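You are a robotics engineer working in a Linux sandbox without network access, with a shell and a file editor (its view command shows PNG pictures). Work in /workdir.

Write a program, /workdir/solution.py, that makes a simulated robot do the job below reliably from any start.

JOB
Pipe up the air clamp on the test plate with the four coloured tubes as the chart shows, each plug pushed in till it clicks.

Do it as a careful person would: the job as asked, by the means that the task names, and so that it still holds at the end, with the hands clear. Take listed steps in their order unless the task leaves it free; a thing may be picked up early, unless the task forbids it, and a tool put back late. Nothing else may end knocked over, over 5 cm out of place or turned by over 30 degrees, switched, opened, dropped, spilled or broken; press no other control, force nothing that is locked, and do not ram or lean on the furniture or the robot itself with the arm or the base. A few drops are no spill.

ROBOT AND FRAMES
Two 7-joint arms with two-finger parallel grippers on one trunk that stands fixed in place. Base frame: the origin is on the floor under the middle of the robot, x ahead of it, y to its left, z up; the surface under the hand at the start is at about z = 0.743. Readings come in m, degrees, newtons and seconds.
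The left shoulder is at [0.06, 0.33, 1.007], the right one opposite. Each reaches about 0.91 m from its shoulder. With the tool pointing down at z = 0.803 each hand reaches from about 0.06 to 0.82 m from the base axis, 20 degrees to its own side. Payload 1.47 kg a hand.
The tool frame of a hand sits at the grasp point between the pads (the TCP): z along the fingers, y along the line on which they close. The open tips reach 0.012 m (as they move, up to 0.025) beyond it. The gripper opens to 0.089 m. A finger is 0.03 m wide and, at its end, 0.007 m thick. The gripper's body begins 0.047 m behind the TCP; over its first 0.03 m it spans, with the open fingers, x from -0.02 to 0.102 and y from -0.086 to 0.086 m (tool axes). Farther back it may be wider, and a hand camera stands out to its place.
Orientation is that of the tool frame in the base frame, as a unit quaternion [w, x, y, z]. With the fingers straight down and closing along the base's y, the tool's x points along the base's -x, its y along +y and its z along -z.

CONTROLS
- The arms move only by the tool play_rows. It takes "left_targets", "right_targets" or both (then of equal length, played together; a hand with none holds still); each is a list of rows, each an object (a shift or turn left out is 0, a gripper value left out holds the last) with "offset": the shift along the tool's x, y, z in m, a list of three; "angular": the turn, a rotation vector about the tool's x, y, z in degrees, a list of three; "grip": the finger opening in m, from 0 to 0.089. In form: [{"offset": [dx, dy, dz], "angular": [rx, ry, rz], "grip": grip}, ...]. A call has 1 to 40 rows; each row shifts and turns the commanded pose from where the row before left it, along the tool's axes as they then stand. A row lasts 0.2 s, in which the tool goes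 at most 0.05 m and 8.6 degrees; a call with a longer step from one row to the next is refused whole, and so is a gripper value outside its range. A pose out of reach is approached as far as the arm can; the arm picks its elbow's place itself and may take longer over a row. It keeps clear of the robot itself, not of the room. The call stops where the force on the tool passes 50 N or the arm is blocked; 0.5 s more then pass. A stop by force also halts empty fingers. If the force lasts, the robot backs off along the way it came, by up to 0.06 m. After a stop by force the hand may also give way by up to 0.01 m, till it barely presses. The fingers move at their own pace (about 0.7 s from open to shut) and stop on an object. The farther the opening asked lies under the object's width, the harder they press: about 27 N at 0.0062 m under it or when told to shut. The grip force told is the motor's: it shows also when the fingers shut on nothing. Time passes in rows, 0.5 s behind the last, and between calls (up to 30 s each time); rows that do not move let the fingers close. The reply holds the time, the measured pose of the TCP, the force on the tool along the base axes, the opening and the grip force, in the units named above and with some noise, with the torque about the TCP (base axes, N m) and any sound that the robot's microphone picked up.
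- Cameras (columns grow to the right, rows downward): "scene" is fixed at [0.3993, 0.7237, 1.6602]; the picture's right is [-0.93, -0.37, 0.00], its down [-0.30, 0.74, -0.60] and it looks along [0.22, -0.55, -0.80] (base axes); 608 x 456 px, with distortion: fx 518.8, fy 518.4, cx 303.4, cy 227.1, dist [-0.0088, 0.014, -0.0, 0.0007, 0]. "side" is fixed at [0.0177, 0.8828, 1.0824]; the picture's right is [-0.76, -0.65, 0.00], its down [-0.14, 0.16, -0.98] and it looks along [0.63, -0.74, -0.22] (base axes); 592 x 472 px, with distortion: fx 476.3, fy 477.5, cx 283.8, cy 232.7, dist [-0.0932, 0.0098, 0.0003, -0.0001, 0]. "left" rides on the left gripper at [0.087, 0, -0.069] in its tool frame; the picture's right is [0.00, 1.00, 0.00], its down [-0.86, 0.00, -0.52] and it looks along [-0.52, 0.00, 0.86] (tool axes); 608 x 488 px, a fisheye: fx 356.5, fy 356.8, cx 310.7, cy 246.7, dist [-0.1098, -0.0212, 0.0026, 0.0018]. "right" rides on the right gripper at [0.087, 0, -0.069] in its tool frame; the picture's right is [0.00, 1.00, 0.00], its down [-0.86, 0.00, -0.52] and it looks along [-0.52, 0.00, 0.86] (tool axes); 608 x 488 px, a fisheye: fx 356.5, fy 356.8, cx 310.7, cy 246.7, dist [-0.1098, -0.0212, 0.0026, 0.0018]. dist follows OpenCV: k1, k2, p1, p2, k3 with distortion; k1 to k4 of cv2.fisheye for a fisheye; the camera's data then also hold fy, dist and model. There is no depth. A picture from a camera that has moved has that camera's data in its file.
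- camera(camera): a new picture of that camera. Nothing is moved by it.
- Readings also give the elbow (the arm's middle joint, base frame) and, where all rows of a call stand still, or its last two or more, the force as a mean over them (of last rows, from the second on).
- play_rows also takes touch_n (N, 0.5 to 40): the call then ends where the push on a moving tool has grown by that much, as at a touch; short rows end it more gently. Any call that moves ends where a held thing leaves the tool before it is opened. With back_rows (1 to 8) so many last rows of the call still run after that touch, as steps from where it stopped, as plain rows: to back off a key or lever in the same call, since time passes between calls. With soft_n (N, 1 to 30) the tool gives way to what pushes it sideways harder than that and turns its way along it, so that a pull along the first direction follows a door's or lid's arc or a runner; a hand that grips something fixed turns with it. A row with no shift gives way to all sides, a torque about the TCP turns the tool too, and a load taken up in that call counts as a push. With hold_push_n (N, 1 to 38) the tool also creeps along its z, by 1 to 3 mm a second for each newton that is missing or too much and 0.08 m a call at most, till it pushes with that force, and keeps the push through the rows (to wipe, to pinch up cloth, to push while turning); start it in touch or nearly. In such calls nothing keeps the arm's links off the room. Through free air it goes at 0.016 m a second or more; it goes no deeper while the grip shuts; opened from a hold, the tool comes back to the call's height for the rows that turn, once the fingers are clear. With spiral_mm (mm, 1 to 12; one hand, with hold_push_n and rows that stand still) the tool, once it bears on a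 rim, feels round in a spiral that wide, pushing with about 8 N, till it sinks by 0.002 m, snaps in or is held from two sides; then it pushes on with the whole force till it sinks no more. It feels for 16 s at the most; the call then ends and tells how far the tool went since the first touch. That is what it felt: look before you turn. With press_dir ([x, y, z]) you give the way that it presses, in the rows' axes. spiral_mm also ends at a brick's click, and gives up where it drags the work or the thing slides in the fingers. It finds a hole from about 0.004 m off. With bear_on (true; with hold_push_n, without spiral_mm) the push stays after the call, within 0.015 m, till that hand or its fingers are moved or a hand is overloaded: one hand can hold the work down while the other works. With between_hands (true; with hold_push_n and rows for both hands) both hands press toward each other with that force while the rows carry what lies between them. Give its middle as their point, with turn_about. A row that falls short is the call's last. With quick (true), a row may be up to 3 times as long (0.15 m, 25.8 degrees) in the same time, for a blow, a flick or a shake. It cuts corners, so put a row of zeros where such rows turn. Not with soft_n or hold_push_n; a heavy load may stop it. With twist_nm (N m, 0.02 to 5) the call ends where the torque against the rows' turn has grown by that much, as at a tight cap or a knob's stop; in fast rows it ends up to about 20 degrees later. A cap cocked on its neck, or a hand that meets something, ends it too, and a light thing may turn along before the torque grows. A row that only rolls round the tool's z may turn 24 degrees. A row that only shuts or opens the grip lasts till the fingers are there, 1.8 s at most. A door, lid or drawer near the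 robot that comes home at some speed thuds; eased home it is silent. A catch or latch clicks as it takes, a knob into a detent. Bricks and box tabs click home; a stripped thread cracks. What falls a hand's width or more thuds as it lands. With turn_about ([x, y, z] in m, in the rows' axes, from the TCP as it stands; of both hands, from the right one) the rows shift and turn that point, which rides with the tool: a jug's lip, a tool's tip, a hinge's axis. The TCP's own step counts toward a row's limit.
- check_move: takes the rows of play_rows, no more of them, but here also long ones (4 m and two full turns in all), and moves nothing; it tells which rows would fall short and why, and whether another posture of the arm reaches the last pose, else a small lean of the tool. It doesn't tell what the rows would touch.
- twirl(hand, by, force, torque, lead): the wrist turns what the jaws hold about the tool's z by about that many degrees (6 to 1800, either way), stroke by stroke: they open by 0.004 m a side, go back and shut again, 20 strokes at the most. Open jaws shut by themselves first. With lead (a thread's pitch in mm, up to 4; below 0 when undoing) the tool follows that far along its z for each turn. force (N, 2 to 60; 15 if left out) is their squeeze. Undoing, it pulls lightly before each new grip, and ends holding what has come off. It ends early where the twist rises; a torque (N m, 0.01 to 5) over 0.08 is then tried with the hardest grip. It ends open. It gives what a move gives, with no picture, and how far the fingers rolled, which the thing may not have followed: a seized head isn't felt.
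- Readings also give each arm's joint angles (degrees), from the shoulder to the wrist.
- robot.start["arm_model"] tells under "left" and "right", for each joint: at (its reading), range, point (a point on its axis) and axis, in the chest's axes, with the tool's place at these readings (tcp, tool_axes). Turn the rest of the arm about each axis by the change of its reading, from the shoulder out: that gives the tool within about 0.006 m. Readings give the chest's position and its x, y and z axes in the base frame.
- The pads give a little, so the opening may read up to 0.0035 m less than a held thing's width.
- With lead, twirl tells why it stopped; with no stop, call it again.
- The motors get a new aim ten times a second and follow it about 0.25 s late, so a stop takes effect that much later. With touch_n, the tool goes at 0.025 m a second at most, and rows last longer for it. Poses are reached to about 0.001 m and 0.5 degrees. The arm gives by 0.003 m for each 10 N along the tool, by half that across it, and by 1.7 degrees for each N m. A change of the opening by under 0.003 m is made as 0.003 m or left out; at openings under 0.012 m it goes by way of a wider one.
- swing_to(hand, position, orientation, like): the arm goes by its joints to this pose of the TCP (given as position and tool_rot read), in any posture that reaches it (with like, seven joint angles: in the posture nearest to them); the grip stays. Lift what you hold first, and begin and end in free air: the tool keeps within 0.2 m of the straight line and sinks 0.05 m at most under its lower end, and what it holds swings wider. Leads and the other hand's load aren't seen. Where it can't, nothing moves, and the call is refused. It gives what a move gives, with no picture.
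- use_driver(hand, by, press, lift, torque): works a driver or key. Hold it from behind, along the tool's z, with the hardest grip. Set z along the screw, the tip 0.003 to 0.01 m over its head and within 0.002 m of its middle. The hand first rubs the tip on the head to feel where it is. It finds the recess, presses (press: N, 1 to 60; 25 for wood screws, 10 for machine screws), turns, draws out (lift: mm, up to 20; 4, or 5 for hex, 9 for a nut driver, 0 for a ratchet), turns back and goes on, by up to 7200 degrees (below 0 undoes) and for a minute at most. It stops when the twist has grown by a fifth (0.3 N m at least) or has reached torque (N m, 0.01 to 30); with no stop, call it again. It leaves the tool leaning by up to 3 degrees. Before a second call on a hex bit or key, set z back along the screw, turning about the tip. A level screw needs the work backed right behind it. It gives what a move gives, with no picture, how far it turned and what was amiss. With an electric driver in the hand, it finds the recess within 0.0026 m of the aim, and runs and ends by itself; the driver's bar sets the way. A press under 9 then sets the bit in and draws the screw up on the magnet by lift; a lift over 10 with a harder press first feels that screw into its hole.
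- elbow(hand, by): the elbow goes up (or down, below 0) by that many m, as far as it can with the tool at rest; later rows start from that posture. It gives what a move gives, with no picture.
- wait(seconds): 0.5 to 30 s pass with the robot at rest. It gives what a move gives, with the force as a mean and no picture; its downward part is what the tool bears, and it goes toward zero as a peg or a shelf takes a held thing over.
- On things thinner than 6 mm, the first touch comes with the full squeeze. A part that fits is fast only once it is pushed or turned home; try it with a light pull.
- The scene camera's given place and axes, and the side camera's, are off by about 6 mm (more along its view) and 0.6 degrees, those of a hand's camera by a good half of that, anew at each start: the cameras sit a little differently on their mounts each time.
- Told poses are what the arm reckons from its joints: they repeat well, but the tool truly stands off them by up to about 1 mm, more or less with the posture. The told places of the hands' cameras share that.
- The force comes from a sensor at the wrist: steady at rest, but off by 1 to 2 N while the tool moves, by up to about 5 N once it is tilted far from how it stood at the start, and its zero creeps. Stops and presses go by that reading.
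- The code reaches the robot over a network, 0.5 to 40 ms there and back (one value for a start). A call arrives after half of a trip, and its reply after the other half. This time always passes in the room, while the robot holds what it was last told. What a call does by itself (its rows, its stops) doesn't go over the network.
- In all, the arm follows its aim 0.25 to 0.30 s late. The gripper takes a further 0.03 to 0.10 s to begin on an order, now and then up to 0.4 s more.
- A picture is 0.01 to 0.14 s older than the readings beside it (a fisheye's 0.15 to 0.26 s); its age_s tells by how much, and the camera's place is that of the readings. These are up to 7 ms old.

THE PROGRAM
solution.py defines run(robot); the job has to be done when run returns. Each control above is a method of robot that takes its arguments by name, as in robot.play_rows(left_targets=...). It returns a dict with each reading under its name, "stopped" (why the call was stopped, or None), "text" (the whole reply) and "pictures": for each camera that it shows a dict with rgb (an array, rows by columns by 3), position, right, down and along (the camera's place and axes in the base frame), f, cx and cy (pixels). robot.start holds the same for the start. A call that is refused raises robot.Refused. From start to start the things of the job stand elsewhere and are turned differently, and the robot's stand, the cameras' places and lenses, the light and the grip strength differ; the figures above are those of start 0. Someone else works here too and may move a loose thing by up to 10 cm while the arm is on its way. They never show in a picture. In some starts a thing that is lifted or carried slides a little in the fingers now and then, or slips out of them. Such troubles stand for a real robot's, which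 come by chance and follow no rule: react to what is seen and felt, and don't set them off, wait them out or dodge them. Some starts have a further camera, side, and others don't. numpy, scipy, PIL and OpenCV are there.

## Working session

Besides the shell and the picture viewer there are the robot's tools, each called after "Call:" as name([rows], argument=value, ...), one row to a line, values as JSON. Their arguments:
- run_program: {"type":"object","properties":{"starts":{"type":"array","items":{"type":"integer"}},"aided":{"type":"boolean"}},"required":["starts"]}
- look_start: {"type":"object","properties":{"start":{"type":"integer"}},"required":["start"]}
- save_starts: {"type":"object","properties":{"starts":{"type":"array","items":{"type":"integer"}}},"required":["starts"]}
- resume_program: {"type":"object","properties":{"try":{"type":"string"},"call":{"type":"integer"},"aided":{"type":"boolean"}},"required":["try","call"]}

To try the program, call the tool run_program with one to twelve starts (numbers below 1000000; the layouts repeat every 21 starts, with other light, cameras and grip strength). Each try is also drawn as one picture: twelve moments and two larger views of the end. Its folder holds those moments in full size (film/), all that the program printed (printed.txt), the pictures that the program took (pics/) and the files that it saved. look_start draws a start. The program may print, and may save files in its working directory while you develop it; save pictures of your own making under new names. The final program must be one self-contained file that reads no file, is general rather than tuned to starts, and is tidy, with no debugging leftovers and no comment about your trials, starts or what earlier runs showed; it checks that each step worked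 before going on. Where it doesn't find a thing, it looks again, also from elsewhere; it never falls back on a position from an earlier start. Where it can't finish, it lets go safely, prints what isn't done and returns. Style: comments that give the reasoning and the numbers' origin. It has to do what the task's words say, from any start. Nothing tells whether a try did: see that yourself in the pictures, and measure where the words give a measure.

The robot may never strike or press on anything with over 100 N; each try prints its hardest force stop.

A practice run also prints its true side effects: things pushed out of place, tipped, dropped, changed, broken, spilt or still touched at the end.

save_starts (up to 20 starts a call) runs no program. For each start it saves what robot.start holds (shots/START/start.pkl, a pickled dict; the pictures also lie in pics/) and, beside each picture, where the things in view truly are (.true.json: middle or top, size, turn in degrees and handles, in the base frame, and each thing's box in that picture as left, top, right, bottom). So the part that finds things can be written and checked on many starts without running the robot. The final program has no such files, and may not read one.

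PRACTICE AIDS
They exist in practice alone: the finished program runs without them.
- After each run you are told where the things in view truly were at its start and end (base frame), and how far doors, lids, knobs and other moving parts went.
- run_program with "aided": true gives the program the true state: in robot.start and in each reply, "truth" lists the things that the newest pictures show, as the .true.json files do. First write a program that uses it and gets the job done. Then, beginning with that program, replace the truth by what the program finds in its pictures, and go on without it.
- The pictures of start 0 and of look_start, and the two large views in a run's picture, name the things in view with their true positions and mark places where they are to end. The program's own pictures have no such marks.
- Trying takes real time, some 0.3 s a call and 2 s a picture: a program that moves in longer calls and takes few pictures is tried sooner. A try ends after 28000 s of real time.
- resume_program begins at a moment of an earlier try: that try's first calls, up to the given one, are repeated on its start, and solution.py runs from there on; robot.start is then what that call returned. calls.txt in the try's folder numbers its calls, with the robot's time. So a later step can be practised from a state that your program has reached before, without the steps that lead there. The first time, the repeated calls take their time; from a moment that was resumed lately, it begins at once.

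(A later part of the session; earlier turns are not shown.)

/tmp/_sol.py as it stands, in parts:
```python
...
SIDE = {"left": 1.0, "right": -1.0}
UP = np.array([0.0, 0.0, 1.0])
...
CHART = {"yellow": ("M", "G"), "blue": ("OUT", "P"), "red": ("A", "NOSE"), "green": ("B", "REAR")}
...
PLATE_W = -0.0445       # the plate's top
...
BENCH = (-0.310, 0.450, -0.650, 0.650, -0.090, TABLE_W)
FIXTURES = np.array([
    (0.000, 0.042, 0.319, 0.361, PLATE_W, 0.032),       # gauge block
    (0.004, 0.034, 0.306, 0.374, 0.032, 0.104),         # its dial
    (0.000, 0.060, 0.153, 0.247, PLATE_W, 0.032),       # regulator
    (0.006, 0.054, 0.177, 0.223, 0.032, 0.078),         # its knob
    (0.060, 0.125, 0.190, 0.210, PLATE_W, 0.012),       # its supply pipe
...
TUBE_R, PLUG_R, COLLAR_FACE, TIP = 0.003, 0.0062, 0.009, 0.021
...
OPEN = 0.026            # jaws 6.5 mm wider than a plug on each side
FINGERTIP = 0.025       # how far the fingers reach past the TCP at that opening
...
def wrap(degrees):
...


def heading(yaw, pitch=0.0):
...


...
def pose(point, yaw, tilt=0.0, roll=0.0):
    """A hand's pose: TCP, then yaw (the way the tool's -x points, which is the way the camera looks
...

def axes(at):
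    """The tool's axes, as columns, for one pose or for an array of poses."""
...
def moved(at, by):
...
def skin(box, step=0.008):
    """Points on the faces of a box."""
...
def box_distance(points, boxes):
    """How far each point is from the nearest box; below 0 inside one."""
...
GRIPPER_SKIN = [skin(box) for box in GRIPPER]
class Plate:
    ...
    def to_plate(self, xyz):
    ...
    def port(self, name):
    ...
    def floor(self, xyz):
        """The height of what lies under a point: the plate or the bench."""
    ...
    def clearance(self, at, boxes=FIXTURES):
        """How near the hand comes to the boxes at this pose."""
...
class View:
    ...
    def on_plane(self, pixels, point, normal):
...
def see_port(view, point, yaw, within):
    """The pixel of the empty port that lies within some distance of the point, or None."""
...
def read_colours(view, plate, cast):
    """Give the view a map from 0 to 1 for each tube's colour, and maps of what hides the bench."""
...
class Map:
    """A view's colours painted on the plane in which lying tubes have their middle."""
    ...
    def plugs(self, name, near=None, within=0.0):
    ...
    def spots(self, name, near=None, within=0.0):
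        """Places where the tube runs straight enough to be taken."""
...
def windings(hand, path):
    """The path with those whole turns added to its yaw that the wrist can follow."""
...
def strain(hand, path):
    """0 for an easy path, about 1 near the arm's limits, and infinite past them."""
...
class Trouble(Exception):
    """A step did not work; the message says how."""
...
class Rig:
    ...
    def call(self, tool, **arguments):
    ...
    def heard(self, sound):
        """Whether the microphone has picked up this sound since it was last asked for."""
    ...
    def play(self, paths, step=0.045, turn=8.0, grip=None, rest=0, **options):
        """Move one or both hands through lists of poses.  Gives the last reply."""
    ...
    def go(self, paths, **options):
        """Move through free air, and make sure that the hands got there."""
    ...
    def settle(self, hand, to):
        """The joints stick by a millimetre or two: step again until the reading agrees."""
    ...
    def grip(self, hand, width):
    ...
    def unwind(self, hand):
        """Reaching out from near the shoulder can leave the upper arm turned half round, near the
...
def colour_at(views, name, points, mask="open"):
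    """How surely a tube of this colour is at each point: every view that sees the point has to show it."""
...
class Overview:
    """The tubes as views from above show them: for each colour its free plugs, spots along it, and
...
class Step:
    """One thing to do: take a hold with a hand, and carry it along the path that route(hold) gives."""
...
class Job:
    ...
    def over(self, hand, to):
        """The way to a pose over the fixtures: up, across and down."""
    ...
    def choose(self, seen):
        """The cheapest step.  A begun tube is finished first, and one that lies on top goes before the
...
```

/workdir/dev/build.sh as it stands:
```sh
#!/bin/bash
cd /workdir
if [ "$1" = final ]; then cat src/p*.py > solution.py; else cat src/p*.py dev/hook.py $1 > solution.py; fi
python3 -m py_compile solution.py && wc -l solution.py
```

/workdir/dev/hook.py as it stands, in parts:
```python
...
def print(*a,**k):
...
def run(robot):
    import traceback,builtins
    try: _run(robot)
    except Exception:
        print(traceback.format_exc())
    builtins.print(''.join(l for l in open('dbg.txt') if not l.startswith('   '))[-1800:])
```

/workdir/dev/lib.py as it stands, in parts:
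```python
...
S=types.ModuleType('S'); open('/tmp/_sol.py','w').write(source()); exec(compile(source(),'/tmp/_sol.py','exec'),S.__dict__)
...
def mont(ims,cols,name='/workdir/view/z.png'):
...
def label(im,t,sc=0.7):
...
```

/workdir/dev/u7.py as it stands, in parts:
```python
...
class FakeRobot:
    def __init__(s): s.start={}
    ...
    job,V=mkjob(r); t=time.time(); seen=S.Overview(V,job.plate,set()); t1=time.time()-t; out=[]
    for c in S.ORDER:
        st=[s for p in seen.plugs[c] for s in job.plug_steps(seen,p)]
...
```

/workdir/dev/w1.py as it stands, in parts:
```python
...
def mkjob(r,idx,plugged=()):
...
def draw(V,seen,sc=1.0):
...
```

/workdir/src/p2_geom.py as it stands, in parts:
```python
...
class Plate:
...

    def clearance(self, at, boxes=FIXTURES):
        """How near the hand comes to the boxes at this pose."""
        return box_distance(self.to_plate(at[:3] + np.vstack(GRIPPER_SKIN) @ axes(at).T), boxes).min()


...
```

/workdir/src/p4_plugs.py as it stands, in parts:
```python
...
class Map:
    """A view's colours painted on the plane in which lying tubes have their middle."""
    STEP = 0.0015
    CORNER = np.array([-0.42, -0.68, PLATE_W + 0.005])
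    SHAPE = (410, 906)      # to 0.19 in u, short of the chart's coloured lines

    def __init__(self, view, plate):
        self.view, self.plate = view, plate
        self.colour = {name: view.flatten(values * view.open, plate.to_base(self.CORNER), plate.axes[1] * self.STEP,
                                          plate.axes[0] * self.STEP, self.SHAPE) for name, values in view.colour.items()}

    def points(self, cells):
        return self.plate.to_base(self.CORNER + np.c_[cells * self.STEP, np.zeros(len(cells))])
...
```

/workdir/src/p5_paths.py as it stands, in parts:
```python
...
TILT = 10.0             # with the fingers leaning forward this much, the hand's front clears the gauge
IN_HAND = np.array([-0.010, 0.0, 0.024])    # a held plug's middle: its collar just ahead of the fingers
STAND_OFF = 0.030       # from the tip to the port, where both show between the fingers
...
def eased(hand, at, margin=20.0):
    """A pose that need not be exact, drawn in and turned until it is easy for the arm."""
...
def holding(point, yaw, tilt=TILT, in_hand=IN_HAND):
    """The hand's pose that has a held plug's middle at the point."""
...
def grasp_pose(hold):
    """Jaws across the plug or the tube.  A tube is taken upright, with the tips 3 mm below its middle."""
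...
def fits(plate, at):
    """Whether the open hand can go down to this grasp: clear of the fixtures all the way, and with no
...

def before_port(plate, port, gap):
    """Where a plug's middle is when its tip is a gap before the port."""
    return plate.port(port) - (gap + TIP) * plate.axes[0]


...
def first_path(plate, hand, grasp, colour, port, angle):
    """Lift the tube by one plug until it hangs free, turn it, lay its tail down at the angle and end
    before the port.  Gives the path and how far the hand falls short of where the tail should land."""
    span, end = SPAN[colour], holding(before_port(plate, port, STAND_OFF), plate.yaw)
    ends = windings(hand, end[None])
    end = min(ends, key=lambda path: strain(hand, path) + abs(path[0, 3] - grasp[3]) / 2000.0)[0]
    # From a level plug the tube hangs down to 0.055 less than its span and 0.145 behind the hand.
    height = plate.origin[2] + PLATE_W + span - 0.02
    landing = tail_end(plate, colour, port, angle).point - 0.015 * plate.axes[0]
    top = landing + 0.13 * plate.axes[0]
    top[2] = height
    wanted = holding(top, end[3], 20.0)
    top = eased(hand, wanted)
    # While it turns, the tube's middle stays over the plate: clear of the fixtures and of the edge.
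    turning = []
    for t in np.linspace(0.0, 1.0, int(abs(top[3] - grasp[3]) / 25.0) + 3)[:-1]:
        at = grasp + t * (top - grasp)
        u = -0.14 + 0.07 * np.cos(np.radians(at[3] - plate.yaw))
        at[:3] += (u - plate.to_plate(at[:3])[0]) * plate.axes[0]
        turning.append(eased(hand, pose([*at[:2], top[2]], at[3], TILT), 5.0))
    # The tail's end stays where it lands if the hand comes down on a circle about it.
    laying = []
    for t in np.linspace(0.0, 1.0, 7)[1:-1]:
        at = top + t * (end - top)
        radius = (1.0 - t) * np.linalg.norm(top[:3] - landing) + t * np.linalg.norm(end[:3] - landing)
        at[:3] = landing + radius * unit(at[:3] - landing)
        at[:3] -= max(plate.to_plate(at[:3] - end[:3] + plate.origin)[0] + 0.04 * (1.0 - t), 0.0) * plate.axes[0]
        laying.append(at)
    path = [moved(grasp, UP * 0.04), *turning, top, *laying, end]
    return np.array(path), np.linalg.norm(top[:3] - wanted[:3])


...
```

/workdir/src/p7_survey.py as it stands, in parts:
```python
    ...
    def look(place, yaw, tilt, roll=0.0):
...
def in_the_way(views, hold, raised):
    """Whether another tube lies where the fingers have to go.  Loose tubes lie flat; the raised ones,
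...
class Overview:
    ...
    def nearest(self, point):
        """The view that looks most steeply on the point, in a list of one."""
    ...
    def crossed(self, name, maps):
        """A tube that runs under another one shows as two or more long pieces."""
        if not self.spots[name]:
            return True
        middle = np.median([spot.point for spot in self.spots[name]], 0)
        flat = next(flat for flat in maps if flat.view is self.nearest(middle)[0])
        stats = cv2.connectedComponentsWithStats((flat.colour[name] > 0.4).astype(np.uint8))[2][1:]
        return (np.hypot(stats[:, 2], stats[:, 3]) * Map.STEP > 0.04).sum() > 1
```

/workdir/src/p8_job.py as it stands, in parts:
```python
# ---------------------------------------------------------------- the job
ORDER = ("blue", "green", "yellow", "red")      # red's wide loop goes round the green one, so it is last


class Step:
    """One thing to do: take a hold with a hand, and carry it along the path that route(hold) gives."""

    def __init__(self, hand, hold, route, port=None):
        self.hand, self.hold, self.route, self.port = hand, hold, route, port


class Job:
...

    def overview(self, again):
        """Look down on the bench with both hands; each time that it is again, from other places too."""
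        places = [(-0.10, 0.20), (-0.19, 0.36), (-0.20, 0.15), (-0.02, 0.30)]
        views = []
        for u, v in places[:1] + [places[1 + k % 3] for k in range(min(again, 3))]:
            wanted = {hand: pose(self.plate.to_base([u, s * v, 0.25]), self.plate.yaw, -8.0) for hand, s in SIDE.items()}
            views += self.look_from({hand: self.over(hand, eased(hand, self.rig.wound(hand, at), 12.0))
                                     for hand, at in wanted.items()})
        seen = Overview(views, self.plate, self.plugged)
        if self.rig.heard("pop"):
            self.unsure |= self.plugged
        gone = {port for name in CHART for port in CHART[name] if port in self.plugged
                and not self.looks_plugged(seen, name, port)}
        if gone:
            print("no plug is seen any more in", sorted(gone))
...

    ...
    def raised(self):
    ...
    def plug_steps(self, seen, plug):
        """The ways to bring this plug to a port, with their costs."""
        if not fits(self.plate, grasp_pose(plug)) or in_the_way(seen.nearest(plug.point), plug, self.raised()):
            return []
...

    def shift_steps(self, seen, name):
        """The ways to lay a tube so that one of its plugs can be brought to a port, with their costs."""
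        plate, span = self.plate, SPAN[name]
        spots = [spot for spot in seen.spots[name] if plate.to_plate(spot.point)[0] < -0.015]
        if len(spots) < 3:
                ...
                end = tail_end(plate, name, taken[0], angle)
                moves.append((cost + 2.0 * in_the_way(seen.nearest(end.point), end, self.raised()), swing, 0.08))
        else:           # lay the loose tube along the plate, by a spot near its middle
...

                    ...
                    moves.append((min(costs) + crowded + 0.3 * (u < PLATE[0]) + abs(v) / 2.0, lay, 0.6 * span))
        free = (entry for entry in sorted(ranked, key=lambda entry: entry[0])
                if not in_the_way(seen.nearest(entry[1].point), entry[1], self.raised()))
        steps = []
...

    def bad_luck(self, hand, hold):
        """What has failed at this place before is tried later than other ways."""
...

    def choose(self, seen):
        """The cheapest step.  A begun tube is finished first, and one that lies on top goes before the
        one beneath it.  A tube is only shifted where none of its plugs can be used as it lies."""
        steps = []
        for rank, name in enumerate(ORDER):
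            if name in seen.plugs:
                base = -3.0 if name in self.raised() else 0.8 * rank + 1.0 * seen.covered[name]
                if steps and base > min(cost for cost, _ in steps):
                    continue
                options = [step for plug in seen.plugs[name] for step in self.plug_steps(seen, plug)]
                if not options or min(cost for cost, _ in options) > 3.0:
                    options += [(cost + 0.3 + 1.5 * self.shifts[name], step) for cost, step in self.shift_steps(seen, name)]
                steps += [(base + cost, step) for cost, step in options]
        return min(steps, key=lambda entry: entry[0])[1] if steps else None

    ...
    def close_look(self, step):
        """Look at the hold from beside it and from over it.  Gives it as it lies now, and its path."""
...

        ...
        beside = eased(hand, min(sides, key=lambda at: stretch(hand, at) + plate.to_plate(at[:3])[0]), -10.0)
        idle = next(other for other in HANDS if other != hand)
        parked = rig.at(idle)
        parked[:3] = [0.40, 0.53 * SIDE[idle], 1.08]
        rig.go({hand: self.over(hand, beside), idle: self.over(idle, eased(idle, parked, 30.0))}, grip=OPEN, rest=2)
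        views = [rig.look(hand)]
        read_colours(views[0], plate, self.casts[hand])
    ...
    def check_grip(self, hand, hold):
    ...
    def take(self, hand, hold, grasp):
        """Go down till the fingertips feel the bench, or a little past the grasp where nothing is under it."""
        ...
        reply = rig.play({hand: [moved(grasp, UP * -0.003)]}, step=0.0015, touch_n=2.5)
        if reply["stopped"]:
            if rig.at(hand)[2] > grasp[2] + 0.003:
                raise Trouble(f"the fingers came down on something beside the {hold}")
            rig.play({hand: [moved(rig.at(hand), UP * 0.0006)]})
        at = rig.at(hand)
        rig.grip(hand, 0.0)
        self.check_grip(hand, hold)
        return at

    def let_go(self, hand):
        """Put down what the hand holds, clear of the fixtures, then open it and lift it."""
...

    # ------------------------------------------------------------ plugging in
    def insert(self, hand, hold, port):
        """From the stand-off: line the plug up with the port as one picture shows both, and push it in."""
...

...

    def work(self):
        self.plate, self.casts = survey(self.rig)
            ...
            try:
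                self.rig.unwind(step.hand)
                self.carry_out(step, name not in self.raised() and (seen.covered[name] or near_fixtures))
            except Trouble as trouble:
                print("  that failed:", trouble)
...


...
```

```bash
cd /workdir; python3 - <<'EOF'
import re
def sub(f,a,b):
    s=open(f).read(); assert s.count(a)==1,(f,a,s.count(a)); open(f,'w').write(s.replace(a,b))
J='src/p8_job.py'
sub(J,'''ORDER = ("blue", "green", "yellow", "red")      # red's wide loop goes round the green one, so it is last


''','')
sub(J,'in_the_way(seen.nearest(plug.point), plug, self.raised())','in_the_way(seen.views, plug, self.raised())')
sub(J,'in_the_way(seen.nearest(end.point), end, self.raised())','in_the_way(seen.views, end, self.raised())')
sub(J,'''        free = (entry for entry in sorted(ranked, key=lambda entry: entry[0])
                if not in_the_way(seen.nearest(entry[1].point), entry[1], self.raised()))''',
'''        free = ((cost, spot) for cost, spot in sorted(ranked, key=lambda entry: entry[0])
                if any(fits(plate, grasp_pose(spot) + [0.0, 0.0, 0.0, flip, 0.0, 0.0]) for flip in (0.0, 180.0))
                and not in_the_way(seen.views, spot, self.raised()))''')
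sub(J,"spots = [spot for spot in seen.spots[name] if plate.to_plate(spot.point)[0] < -0.015]","spots = seen.spots[name]")
sub(J,'''        """The cheapest step.  A begun tube is finished first, and one that lies on top goes before the
        one beneath it.  A tube is only shifted where none of its plugs can be used as it lies."""
        steps = []
        for rank, name in enumerate(ORDER):
            if name in seen.plugs:
                base = -3.0 if name in self.raised() else 0.8 * rank + 1.0 * seen.covered[name]
                if steps and base > min(cost for cost, _ in steps):
                    continue
                options = [step for plug in seen.plugs[name] for step in self.plug_steps(seen, plug)]
                if not options or min(cost for cost, _ in options) > 3.0:
                    options += [(cost + 0.3 + 1.5 * self.shifts[name], step) for cost, step in self.shift_steps(seen, name)]
                steps += [(base + cost, step) for cost, step in options]
''','''        """The cheapest step.  A begun tube is finished first.  Then come those near the ports, which the
        finished loops would cage in, and one that lies on top goes before the one beneath it.  A tube is
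        only shifted where none of its plugs can be used as it lies."""
        def delay(name):
            depth = np.median([-self.plate.to_plate(spot.point)[0] for spot in seen.spots[name]] or [1.0])
            return -3.0 if name in self.raised() else min(depth, 0.18) / 0.05 + 1.5 * seen.covered[name]

        steps = []
        for name in sorted(seen.plugs, key=delay):
            if steps and delay(name) > min(cost for cost, _ in steps):
                break
            options = [step for plug in seen.plugs[name] for step in self.plug_steps(seen, plug)]
            if not options or min(cost for cost, _ in options) > 3.0:
                options += [(cost + 0.3 + 1.5 * self.shifts[name], step) for cost, step in self.shift_steps(seen, name)]
            steps += [(delay(name) + cost, step) for cost, step in options]
''')
sub(J,'''        if reply["stopped"]:
            if rig.at(hand)[2] > grasp[2] + 0.003:
                raise Trouble(f"the fingers came down on something beside the {hold}")
            rig.play({hand: [moved(rig.at(hand), UP * 0.0006)]})
        at = rig.at(hand)
        rig.grip(hand, 0.0)
        self.check_grip(hand, hold)
        return at
''','''        if not reply["stopped"]:
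            rig.play({hand: [grasp]})
        elif rig.at(hand)[2] > grasp[2] + 0.003:
            raise Trouble(f"the fingers came down on something beside the {hold}")
        rig.grip(hand, 0.0)
        self.check_grip(hand, hold)
        at = rig.at(hand)
        return (hold.point - at[:3]) @ axes(at) * [1.0, 0.0, 1.0]
''')
s=open(J).read()
a=s.index('    def insert('); b=s.index('    def work(')
s=s[:a]+'''    def push(self, hand, tip, force):
        """Push along the ports' axis, feeling round for the bore.  Tells whether a plug clicked."""
        rig = self.rig
        rig.heard("snap")
        rig.call("play_rows", **{hand + "_targets": [{}] * 3}, hold_push_n=force, spiral_mm=5.0,
                 press_dir=(self.plate.axes[0] @ axes(rig.at(hand))).tolist(), turn_about=tip.tolist())
        return rig.heard("snap")

    def insert(self, hand, hold, port, in_hand):
        """From the stand-off: line the plug up with the port as the hand's camera shows it, and push it in."""
        rig, plate, inward = self.rig, self.plate, self.plate.axes[0]
        view = rig.look(hand)
        read_colours(view, plate, self.casts[hand])
        pixel = see_port(view, plate.port(port), plate.yaw, 0.005)
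        hole = plate.port(port) if pixel is None else view.on_plane(pixel, plate.port(port), inward)
        print("port", port, pixel, (hole - plate.port(port)).round(4), (in_hand - IN_HAND).round(4))
        yaw = view.at[3] + wrap(plate.yaw - view.at[3])
        ready = holding(hole - (TIP + 0.004) * inward, yaw, TILT, in_hand)
        tip = in_hand + TIP * inward @ axes(ready)
        for force in (22.0, 25.0, 25.0):
            rig.play({hand: [ready]}, step=0.008)
            rig.settle(hand, ready)
            clicked = self.push(hand, tip, force)
            at = rig.at(hand)
            depth = (at[:3] + axes(at) @ tip - hole) @ inward
            print("inserted", port, clicked, round(depth, 4))
            if clicked:
                break
        if not clicked and depth < 0.006:
            rig.play({hand: [moved(ready, -STAND_OFF * inward)]}, step=0.01)
            raise Trouble(f"the {hold.colour} plug did not go into {port}")
        self.plugged.add(port)
        if not clicked:
            self.unsure.add(port)
        rig.grip(hand, OPEN)
        rig.go({hand: [moved(ready, UP * 0.03), moved(ready, UP * 0.07 - 0.03 * inward)]}, step=0.015)

    def carry_out(self, step, guarded):
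        rig, hand = self.rig, step.hand
        hold, path = self.close_look(step)
        print("hold", hold, round(hold.yaw), round(hold.pitch), round(hold.quality, 2))
        in_hand = self.take(hand, hold, path[0])
        # A tube that runs under another or between the fixtures could snag: 5 N is half of what pulls a plug out.
        rig.go({hand: path[1:2]}, step=0.015)
        if guarded and rig.play({hand: path[2:3]}, touch_n=5.0)["stopped"]:
            rig.play({hand: path[1:2]}, step=0.03)
            raise Trouble(f"the {hold.colour} tube caught on something or slipped")
        rig.go({hand: path[2:]}, step=0.03, turn=7.0, rest=2)
        self.check_grip(hand, hold)
        if step.port:
            self.insert(hand, hold, step.port, in_hand)
        else:
            self.shifts[hold.colour] += 1
            self.let_go(hand)

'''+s[b:]
open(J,'w').write(s)
V='src/p7_survey.py'
sub(V,'''        stats = cv2.connectedComponentsWithStats((flat.colour[name] > 0.4).astype(np.uint8))[2][1:]''',
'''        on_bench = flat.colour[name][int((BENCH[0] - Map.CORNER[0]) / Map.STEP):]
        stats = cv2.connectedComponentsWithStats((on_bench > 0.4).astype(np.uint8))[2][1:]''')
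P='src/p5_paths.py'
sub(P,'''    top = landing + 0.13 * plate.axes[0]
    top[2] = height
    wanted = holding(top, end[3], 20.0)
    top = eased(hand, wanted)
''','''    top = landing + 0.13 * heading(plate.yaw - angle)
    top[2] = height
    wanted = holding(top, end[3] - angle, 20.0)
    top = eased(hand, wanted, 5.0)
''')
sub(P,'''        at = top + t * (end - top)
''','''        at = top + t * (end - top)
        at[3] = top[3] + t ** 3 * (end[3] - top[3])
''')
EOF
cd dev; sed -i 's/for c in S.ORDER/for c in S.CHART/' u7.py; for r in 011_start43 011_start44 010_start42 010_start57 011_start47 011_start51 011_start52 011_start58 011_start59 011_start62; do (python3 u7.py "['$r']" &) ; done | sort
```

```text
010_start42 [0.71 0.05] 3.2s 9.5s y1:1.2 l G 29 | b2:NONE | r2c:0.5 r A -54 | g2:0.1 l B -29
010_start57 [ 0.66 -0.15] 3.4s 18.1s y2c:0.4 r G 15 | b2:0.1 r OUT -32 | r1:shift 3.4 r ->[-0.17  0.06] 8s | g2:shift 0.6 l ->[-0.09  0.05] 5s
011_start43 [0.66 0.  ] 3.1s 4.2s y2c:0.5 l G 29 | b2:0.1 l OUT -32 | r2:0.6 r NOSE 54 | g2c:0.2 r REAR 29
011_start44 [ 0.66 -0.05] 4.6s 12.5s y2c:0.3 l G 29 | b2:0.1 l OUT -32 | r2:shift 2.4 r ->[-0.25  0.21] 7s | g2:0.4 l B -15
011_start47 [0.71 0.05] 3.1s 17.2s y2:shift 0.9 r ->[-0.14 -0.05] 10s | b1:shift 1.6 l ->[-0.17 -0.1 ] 3s | r2:0.5 r A -54 | g2:0.1 l B -29
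011_start51 [ 0.71 -0.15] 3.8s 15.7s y2:NONE | b2:0.1 r OUT -32 | r2:1.0 r A -54 | g2:shift 0.6 l ->[-0.14  0.05] 5s
011_start52 [ 0.61 -0.05] 3.0s 17.6s y2:0.2 l G 29 | b1:shift 0.3 l ->[-0.15 -0.04] 11s | r2:0.3 r NOSE 54 | g2:shift 1.6 l ->[-0.16  0.06] 3s
011_start58 [0.71 0.  ] 4.2s 11.0s y2:0.5 l G 29 | b2:0.1 l P 32 | r2c:0.4 r A -54 | g2:NONE
011_start59 [ 0.71 -0.05] 3.6s 18.6s y2c:shift 0.8 r ->[-0.12  0.07] 9s | b1:0.3 r P 32 | r2c:NONE | g1:shift 0.7 l ->[-0.18 -0.01] 3s
011_start62 [ 0.71 -0.15] 3.1s 4.2s y2:1.4 r G 15 | b2:0.2 l OUT -32 | r2c:1.0 r A -54 | g2c:0.3 r B -29
```

```bash
cd /workdir/dev; cat > w4.py <<'EOF'
from u7 import *
from w1 import draw
ims=[]
for r in sys.argv[1:]:
    job,V=mkjob(r); seen=S.Overview(V,job.plate,set())
    ims+= [label(im[60:400],r) for im in draw(V,seen)][::-1]
mont(ims,2)
EOF
python3 w4.py 010_start42 011_start51 011_start58 011_start59 010_start57
```

```text
Traceback (most recent call last):
  File "/workdir/dev/w4.py", line 1, in <module>
    from u7 import *
  File "/workdir/dev/u7.py", line 5, in <module>
    runs=eval(sys.argv[1]) if len(sys.argv)>1 else [42,57,43,44,46,47,51,52,56,58,59,62,50,53]
         ~~~~^^^^^^^^^^^^^
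  File "<string>", line 1
    010_start42
       ^
SyntaxError: invalid decimal literal
```

View /workdir/view/z.png

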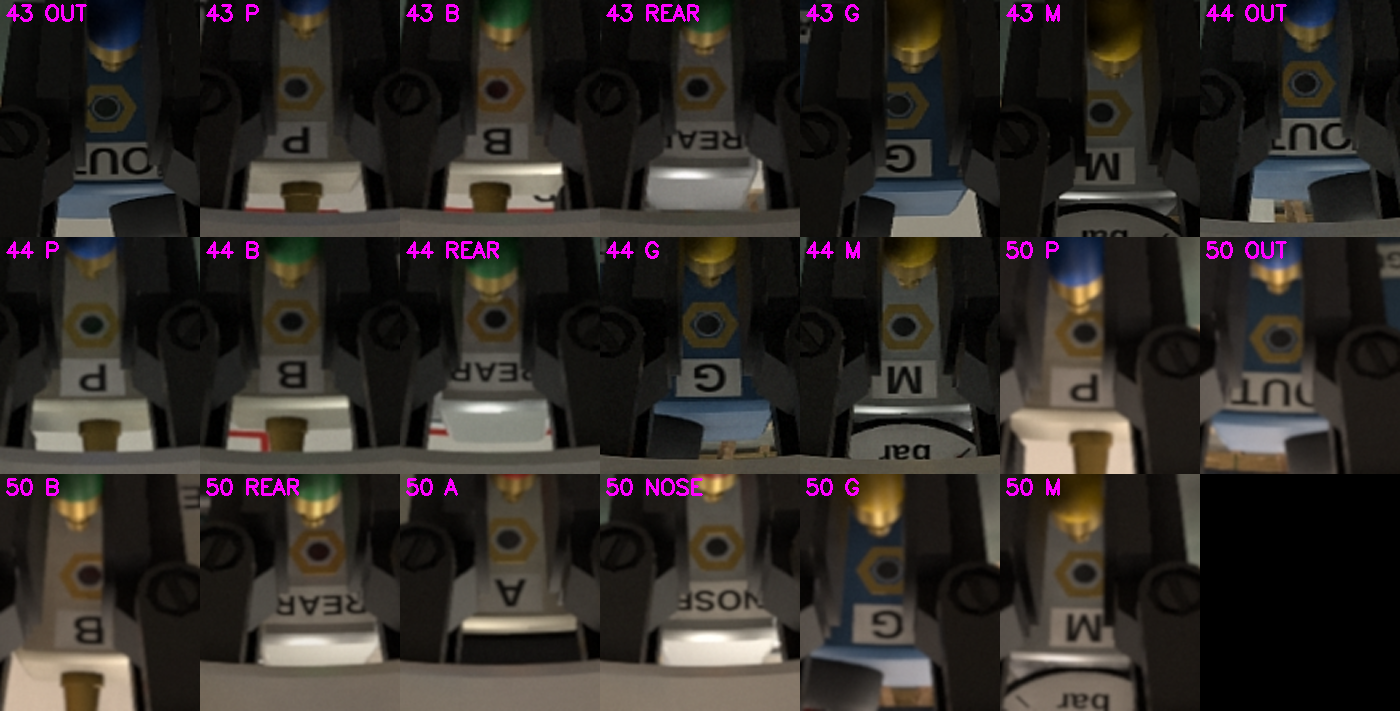

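```bash
cd /workdir/dev; sed -i "s/^runs=eval(sys.argv\[1\]) if len(sys.argv)>1/runs=eval(sys.argv[1]) if __name__=='__main__' and len(sys.argv)>1/" u7.py; python3 w4.py 010_start42 011_start51 011_start58 011_start59 010_start57 && echo ok
```

```text
ok
```

View /workdir/view/z.png

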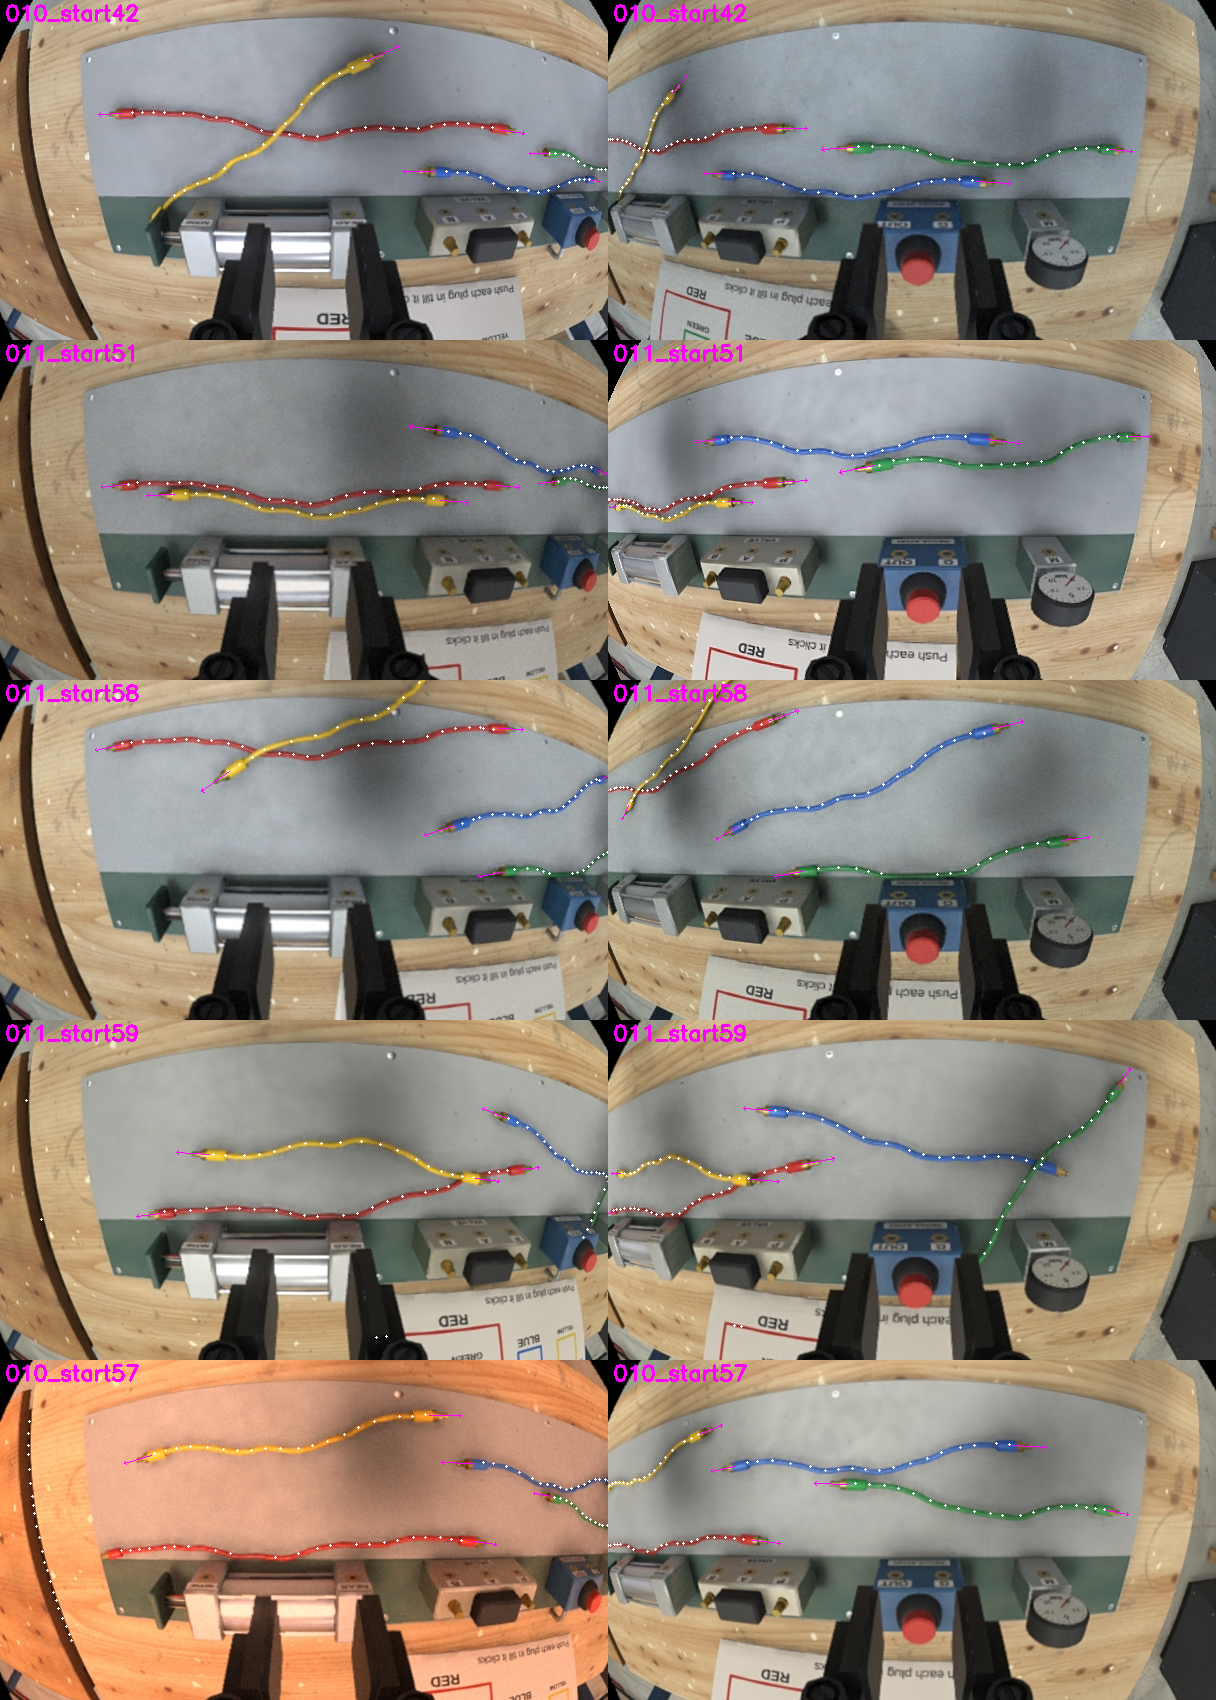

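```bash
cd /workdir; cat > dev/sub.py <<'EOF'
import glob
def F(k): return glob.glob(f'/workdir/src/p{k}_*.py')[0]
def sub(k,a,b):
    f=F(k); s=open(f).read(); assert s.count(a)==1,(f,a,s.count(a)); open(f,'w').write(s.replace(a,b))
def between(k,a,b,new):
    f=F(k); s=open(f).read(); i=s.index(a); j=s.index(b,i) if b else len(s); open(f,'w').write(s[:i]+new+s[j:])
EOF
cd dev; python3 - <<'EOF'
from sub import *
sub(4,'''    CORNER = np.array([-0.42, -0.68, PLATE_W + 0.005])
    SHAPE = (410, 906)      # to 0.19 in u, short of the chart's coloured lines''',
'''    CORNER = np.array([-0.42, -0.60, PLATE_W + 0.005])
    SHAPE = (360, 800)      # short of the chart's coloured lines and of the bench's brown ends''')
sub(2,'''    def clearance(self, at, boxes=FIXTURES):
        """How near the hand comes to the boxes at this pose."""
        return box_distance(self.to_plate(at[:3] + np.vstack(GRIPPER_SKIN) @ axes(at).T), boxes).min()
''','''    def clearance(self, at, boxes=FIXTURES, opening=OPEN):
        """How near the hand comes to the boxes at this pose."""
        fingers = np.vstack(GRIPPER_SKIN[:8])
        fingers[:, 1] += np.sign(fingers[:, 1]) * (opening - OPEN) / 2.0
        return box_distance(self.to_plate(at[:3] + np.vstack([fingers, *GRIPPER_SKIN[8:]]) @ axes(at).T), boxes).min()
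''')
sub(5,'''def before_port(plate, port, gap):''','''def rake_path(plate, spot, side):
    """For a tube too near the fixtures to be gripped: the shut fingers come down behind it, side on and
    leaning away from the fixtures, and draw it into the open.  None where they do not fit."""
    behind = spot.point + 0.016 * plate.axes[0]     # 6 mm between the tube and the 14 mm of fingers
    down = pose([*behind[:2], plate.floor(behind) + 0.003], plate.yaw + 90.0 * side, 0.0, -25.0 * side)
    down = moved(down, -FINGERTIP * axes(down)[:, 2])
    if any(plate.clearance(moved(down, UP * up), opening=0.0) < 0.005 for up in (0.0, 0.03, 0.06, 0.10, 0.14)):
        return None
    return np.array([down, moved(down, (-0.10 - plate.to_plate(spot.point)[0]) * plate.axes[0])])


def before_port(plate, port, gap):''')
sub(8,'''    def bad_luck(self, hand, hold):''','''    def rake_steps(self, seen, name):
        """The ways to rake a tube away from the fixtures, with their costs.  Near its middle it moves as a whole."""
        plate, steps = self.plate, []
        for spot, side in itertools.product(seen.spots[name], (1.0, -1.0)):
            if plate.to_plate(spot.point)[0] > -0.075 and abs(spot.axis @ plate.axes[0]) < 0.7:
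                path = rake_path(plate, spot, side)
                if path is not None:
                    swept = spot.point + skin(np.array([-0.11, 0.025, -0.025, 0.025, 0.0, 0.0]), 0.002) @ plate.axes
                    cost = sum(3.0 * (colour_at(seen.views, other, swept).max() > 0.8) for other in CHART if other != name)
                    cost += np.linalg.norm(spot.point - np.mean([other.point for other in seen.spots[name]], 0)) / 0.1
                    steps += [(cost + strain(hand, wound) + self.bad_luck(hand, spot), Step(hand, spot, raking=wound))
                              for hand in HANDS for wound in windings(hand, path)]
        return [step for step in steps if step[0] < np.inf]

    def bad_luck(self, hand, hold):''')
sub(8,'''    def __init__(self, hand, hold, route, port=None):
        self.hand, self.hold, self.route, self.port = hand, hold, route, port
''','''    def __init__(self, hand, hold, route=None, port=None, raking=None):
        self.hand, self.hold, self.route, self.port, self.raking = hand, hold, route, port, raking
''')
sub(8,'''                options += [(cost + 0.3 + 1.5 * self.shifts[name], step) for cost, step in self.shift_steps(seen, name)]
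''','''                options += [(cost + 0.3 + 1.5 * self.shifts[name], step)
                            for cost, step in self.shift_steps(seen, name) + self.rake_steps(seen, name)]
''')
sub(8,'''        idle = next(other for other in HANDS if other != hand)
        parked = rig.at(idle)
        parked[:3] = [0.40, 0.53 * SIDE[idle], 1.08]
        rig.go({hand: self.over(hand, beside), idle: self.over(idle, eased(idle, parked, 30.0))}, grip=OPEN, rest=2)
''','''        self.set_out(hand, beside)
''')
sub(8,'''    def overview(self, again):''','''    def set_out(self, hand, to):
        """Take a hand to a pose, and the other one out of its way."""
        idle = next(other for other in HANDS if other != hand)
        parked = pose([0.40, 0.53 * SIDE[idle], 1.08], *self.rig.at(idle)[3:])
        self.rig.unwind(hand)
        self.rig.go({hand: self.over(hand, to), idle: self.over(idle, eased(idle, parked, 30.0))}, grip=OPEN, rest=2)

    def overview(self, again):''')
sub(8,'''                self.rig.unwind(step.hand)
                self.carry_out(step, name not in self.raised() and (seen.covered[name] or near_fixtures))
''','''                if step.route:
                    self.carry_out(step, name not in self.raised() and (seen.covered[name] or near_fixtures))
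                else:
                    self.rake(step)
''')
sub(8,'''    def let_go(self, hand):''','''    def rake(self, step):
        rig, hand, (down, out) = self.rig, step.hand, step.raking
        self.set_out(hand, moved(down, UP * 0.14))
        rig.grip(hand, 0.0)
        rig.go({hand: [moved(down, UP * 0.02)]}, step=0.02)
        rig.settle(hand, moved(down, UP * 0.012))
        rig.play({hand: [moved(down, UP * -0.005)]}, step=0.0015, touch_n=2.5)
        above = rig.at(hand)[2] - down[2]
        if above > 0.003:
            raise Trouble(f"the fingers came down on something beside the {step.hold}")
        self.shifts[step.hold.colour] += 1
        rig.play({hand: [moved(at, UP * (above + 0.001)) for at in (down, out)]}, step=0.005, touch_n=8.0)
        rig.go({hand: [moved(rig.at(hand), UP * 0.08)]}, step=0.02)
        rig.grip(hand, OPEN)

    def let_go(self, hand):''')
EOF
cat > w5.py <<'EOF'
from u7 import *
for r in sys.argv[1:]:
    job,V=mkjob(r); t=time.time(); seen=S.Overview(V,job.plate,set()); st=job.choose(seen)
    print(r,{c[0]:(len(seen.plugs[c]),int(seen.covered[c]),[round(k,1) for k,_ in sorted(job.rake_steps(seen,c),key=lambda e:e[0])[:1]]) for c in S.CHART},st.hand,st.hold,st.port,st.raking,f'{time.time()-t:.0f}s')
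    if st.raking is not None: print(S.axes(st.raking[0])[:,2])
EOF
for r in 011_start43 011_start44 010_start42 010_start57 011_start47 011_start51 011_start58 011_start59 ; do (python3 w5.py $r &) ; done | cat
```

```text
011_start43 {'y': (2, 0, []), 'b': (2, 0, [np.float64(0.2)]), 'r': (2, 0, [np.float64(2.1)]), 'g': (2, 1, [np.float64(3.5)])} right red plug at [0.563 0.013 0.751] NOSE None 7s
011_start47 {'y': (2, 0, []), 'b': (1, 0, [np.float64(3.8)]), 'r': (2, 0, []), 'g': (2, 0, [np.float64(0.1)])} left green plug at [0.695 0.522 0.751] B None 10s
011_start44 {'y': (2, 0, []), 'b': (2, 0, []), 'r': (2, 0, [np.float64(0.5)]), 'g': (2, 0, [np.float64(3.4)])} right red tube at [ 0.64  -0.157  0.75 ] None [[  0.6459  -0.1574   0.771  270.1891   0.      25.    ]
 [  0.5654  -0.1576   0.771  270.1891   0.      25.    ]] 12s
[ 0.4226  0.0014 -0.9063]
011_start58 {'y': (2, 0, []), 'b': (2, 0, [np.float64(4.5)]), 'r': (2, 1, []), 'g': (2, 0, [np.float64(4.0)])} left blue plug at [0.539 0.272 0.752] P None 11s
010_start42 {'y': (1, 0, [np.float64(0.1)]), 'b': (2, 0, [np.float64(0.2)]), 'r': (2, 1, [np.float64(3.2)]), 'g': (2, 0, [np.float64(0.6)])} left blue tube at [0.702 0.155 0.751] None [[  0.7079   0.1545   0.7712 269.7325   0.      25.    ]
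 [  0.6154   0.155    0.7712 269.7325   0.      25.    ]] 12s
[ 0.4226 -0.002  -0.9063]
011_start51 {'y': (2, 0, [np.float64(1.5)]), 'b': (2, 0, []), 'r': (2, 0, [np.float64(1.9)]), 'g': (2, 0, [])} right red plug at [ 0.642 -0.581  0.752] A None 15s
011_start59 {'y': (2, 0, [np.float64(0.7)]), 'b': (1, 0, [np.float64(0.2)]), 'r': (2, 1, [np.float64(3.6)]), 'g': (1, 0, [])} right blue plug at [ 0.575 -0.007  0.752] P None 16s
010_start57 {'y': (2, 0, []), 'b': (2, 0, []), 'r': (1, 0, [np.float64(1.4)]), 'g': (2, 0, [np.float64(0.4)])} left green tube at [0.597 0.091 0.752] None [[  0.6029   0.0913   0.7726  90.1629   0.     -25.    ]
 [  0.5644   0.0912   0.7726  90.1629   0.     -25.    ]] 17s
[ 0.4226  0.0012 -0.9063]
```

```bash
cd /workdir/dev; python3 - <<'EOF'
from sub import *
sub(8,'''            options = [step for plug in seen.plugs[name] for step in self.plug_steps(seen, plug)]
            if not options or min(cost for cost, _ in options) > 3.0:
                options += [(cost + 0.3 + 1.5 * self.shifts[name], step)
                            for cost, step in self.shift_steps(seen, name) + self.rake_steps(seen, name)]
''','''            options = [step for plug in seen.plugs[name] for step in self.plug_steps(seen, plug)]
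            for more in (self.shift_steps, self.rake_steps):
                if not options or min(cost for cost, _ in options) > 3.0:
                    options += [(cost + 0.3 + 1.5 * self.shifts[name], step) for cost, step in more(seen, name)]
''')
EOF
cd ..; python3 - <<'EOF'
s=open('dev/hook.py').read()
s=s.replace("""''.join(l for l in open('dbg.txt') if not l.startswith('   '))[-1800:]""","""''.join(l for l in open('dbg.txt') if not l.startswith(('   ','port ','hold ','left hand','right hand','plate')) and ' True ' not in l)[-1000:]""")
open('dev/hook.py','w').write(s)
EOF
dev/build.sh
```

```text
1304 solution.py
```

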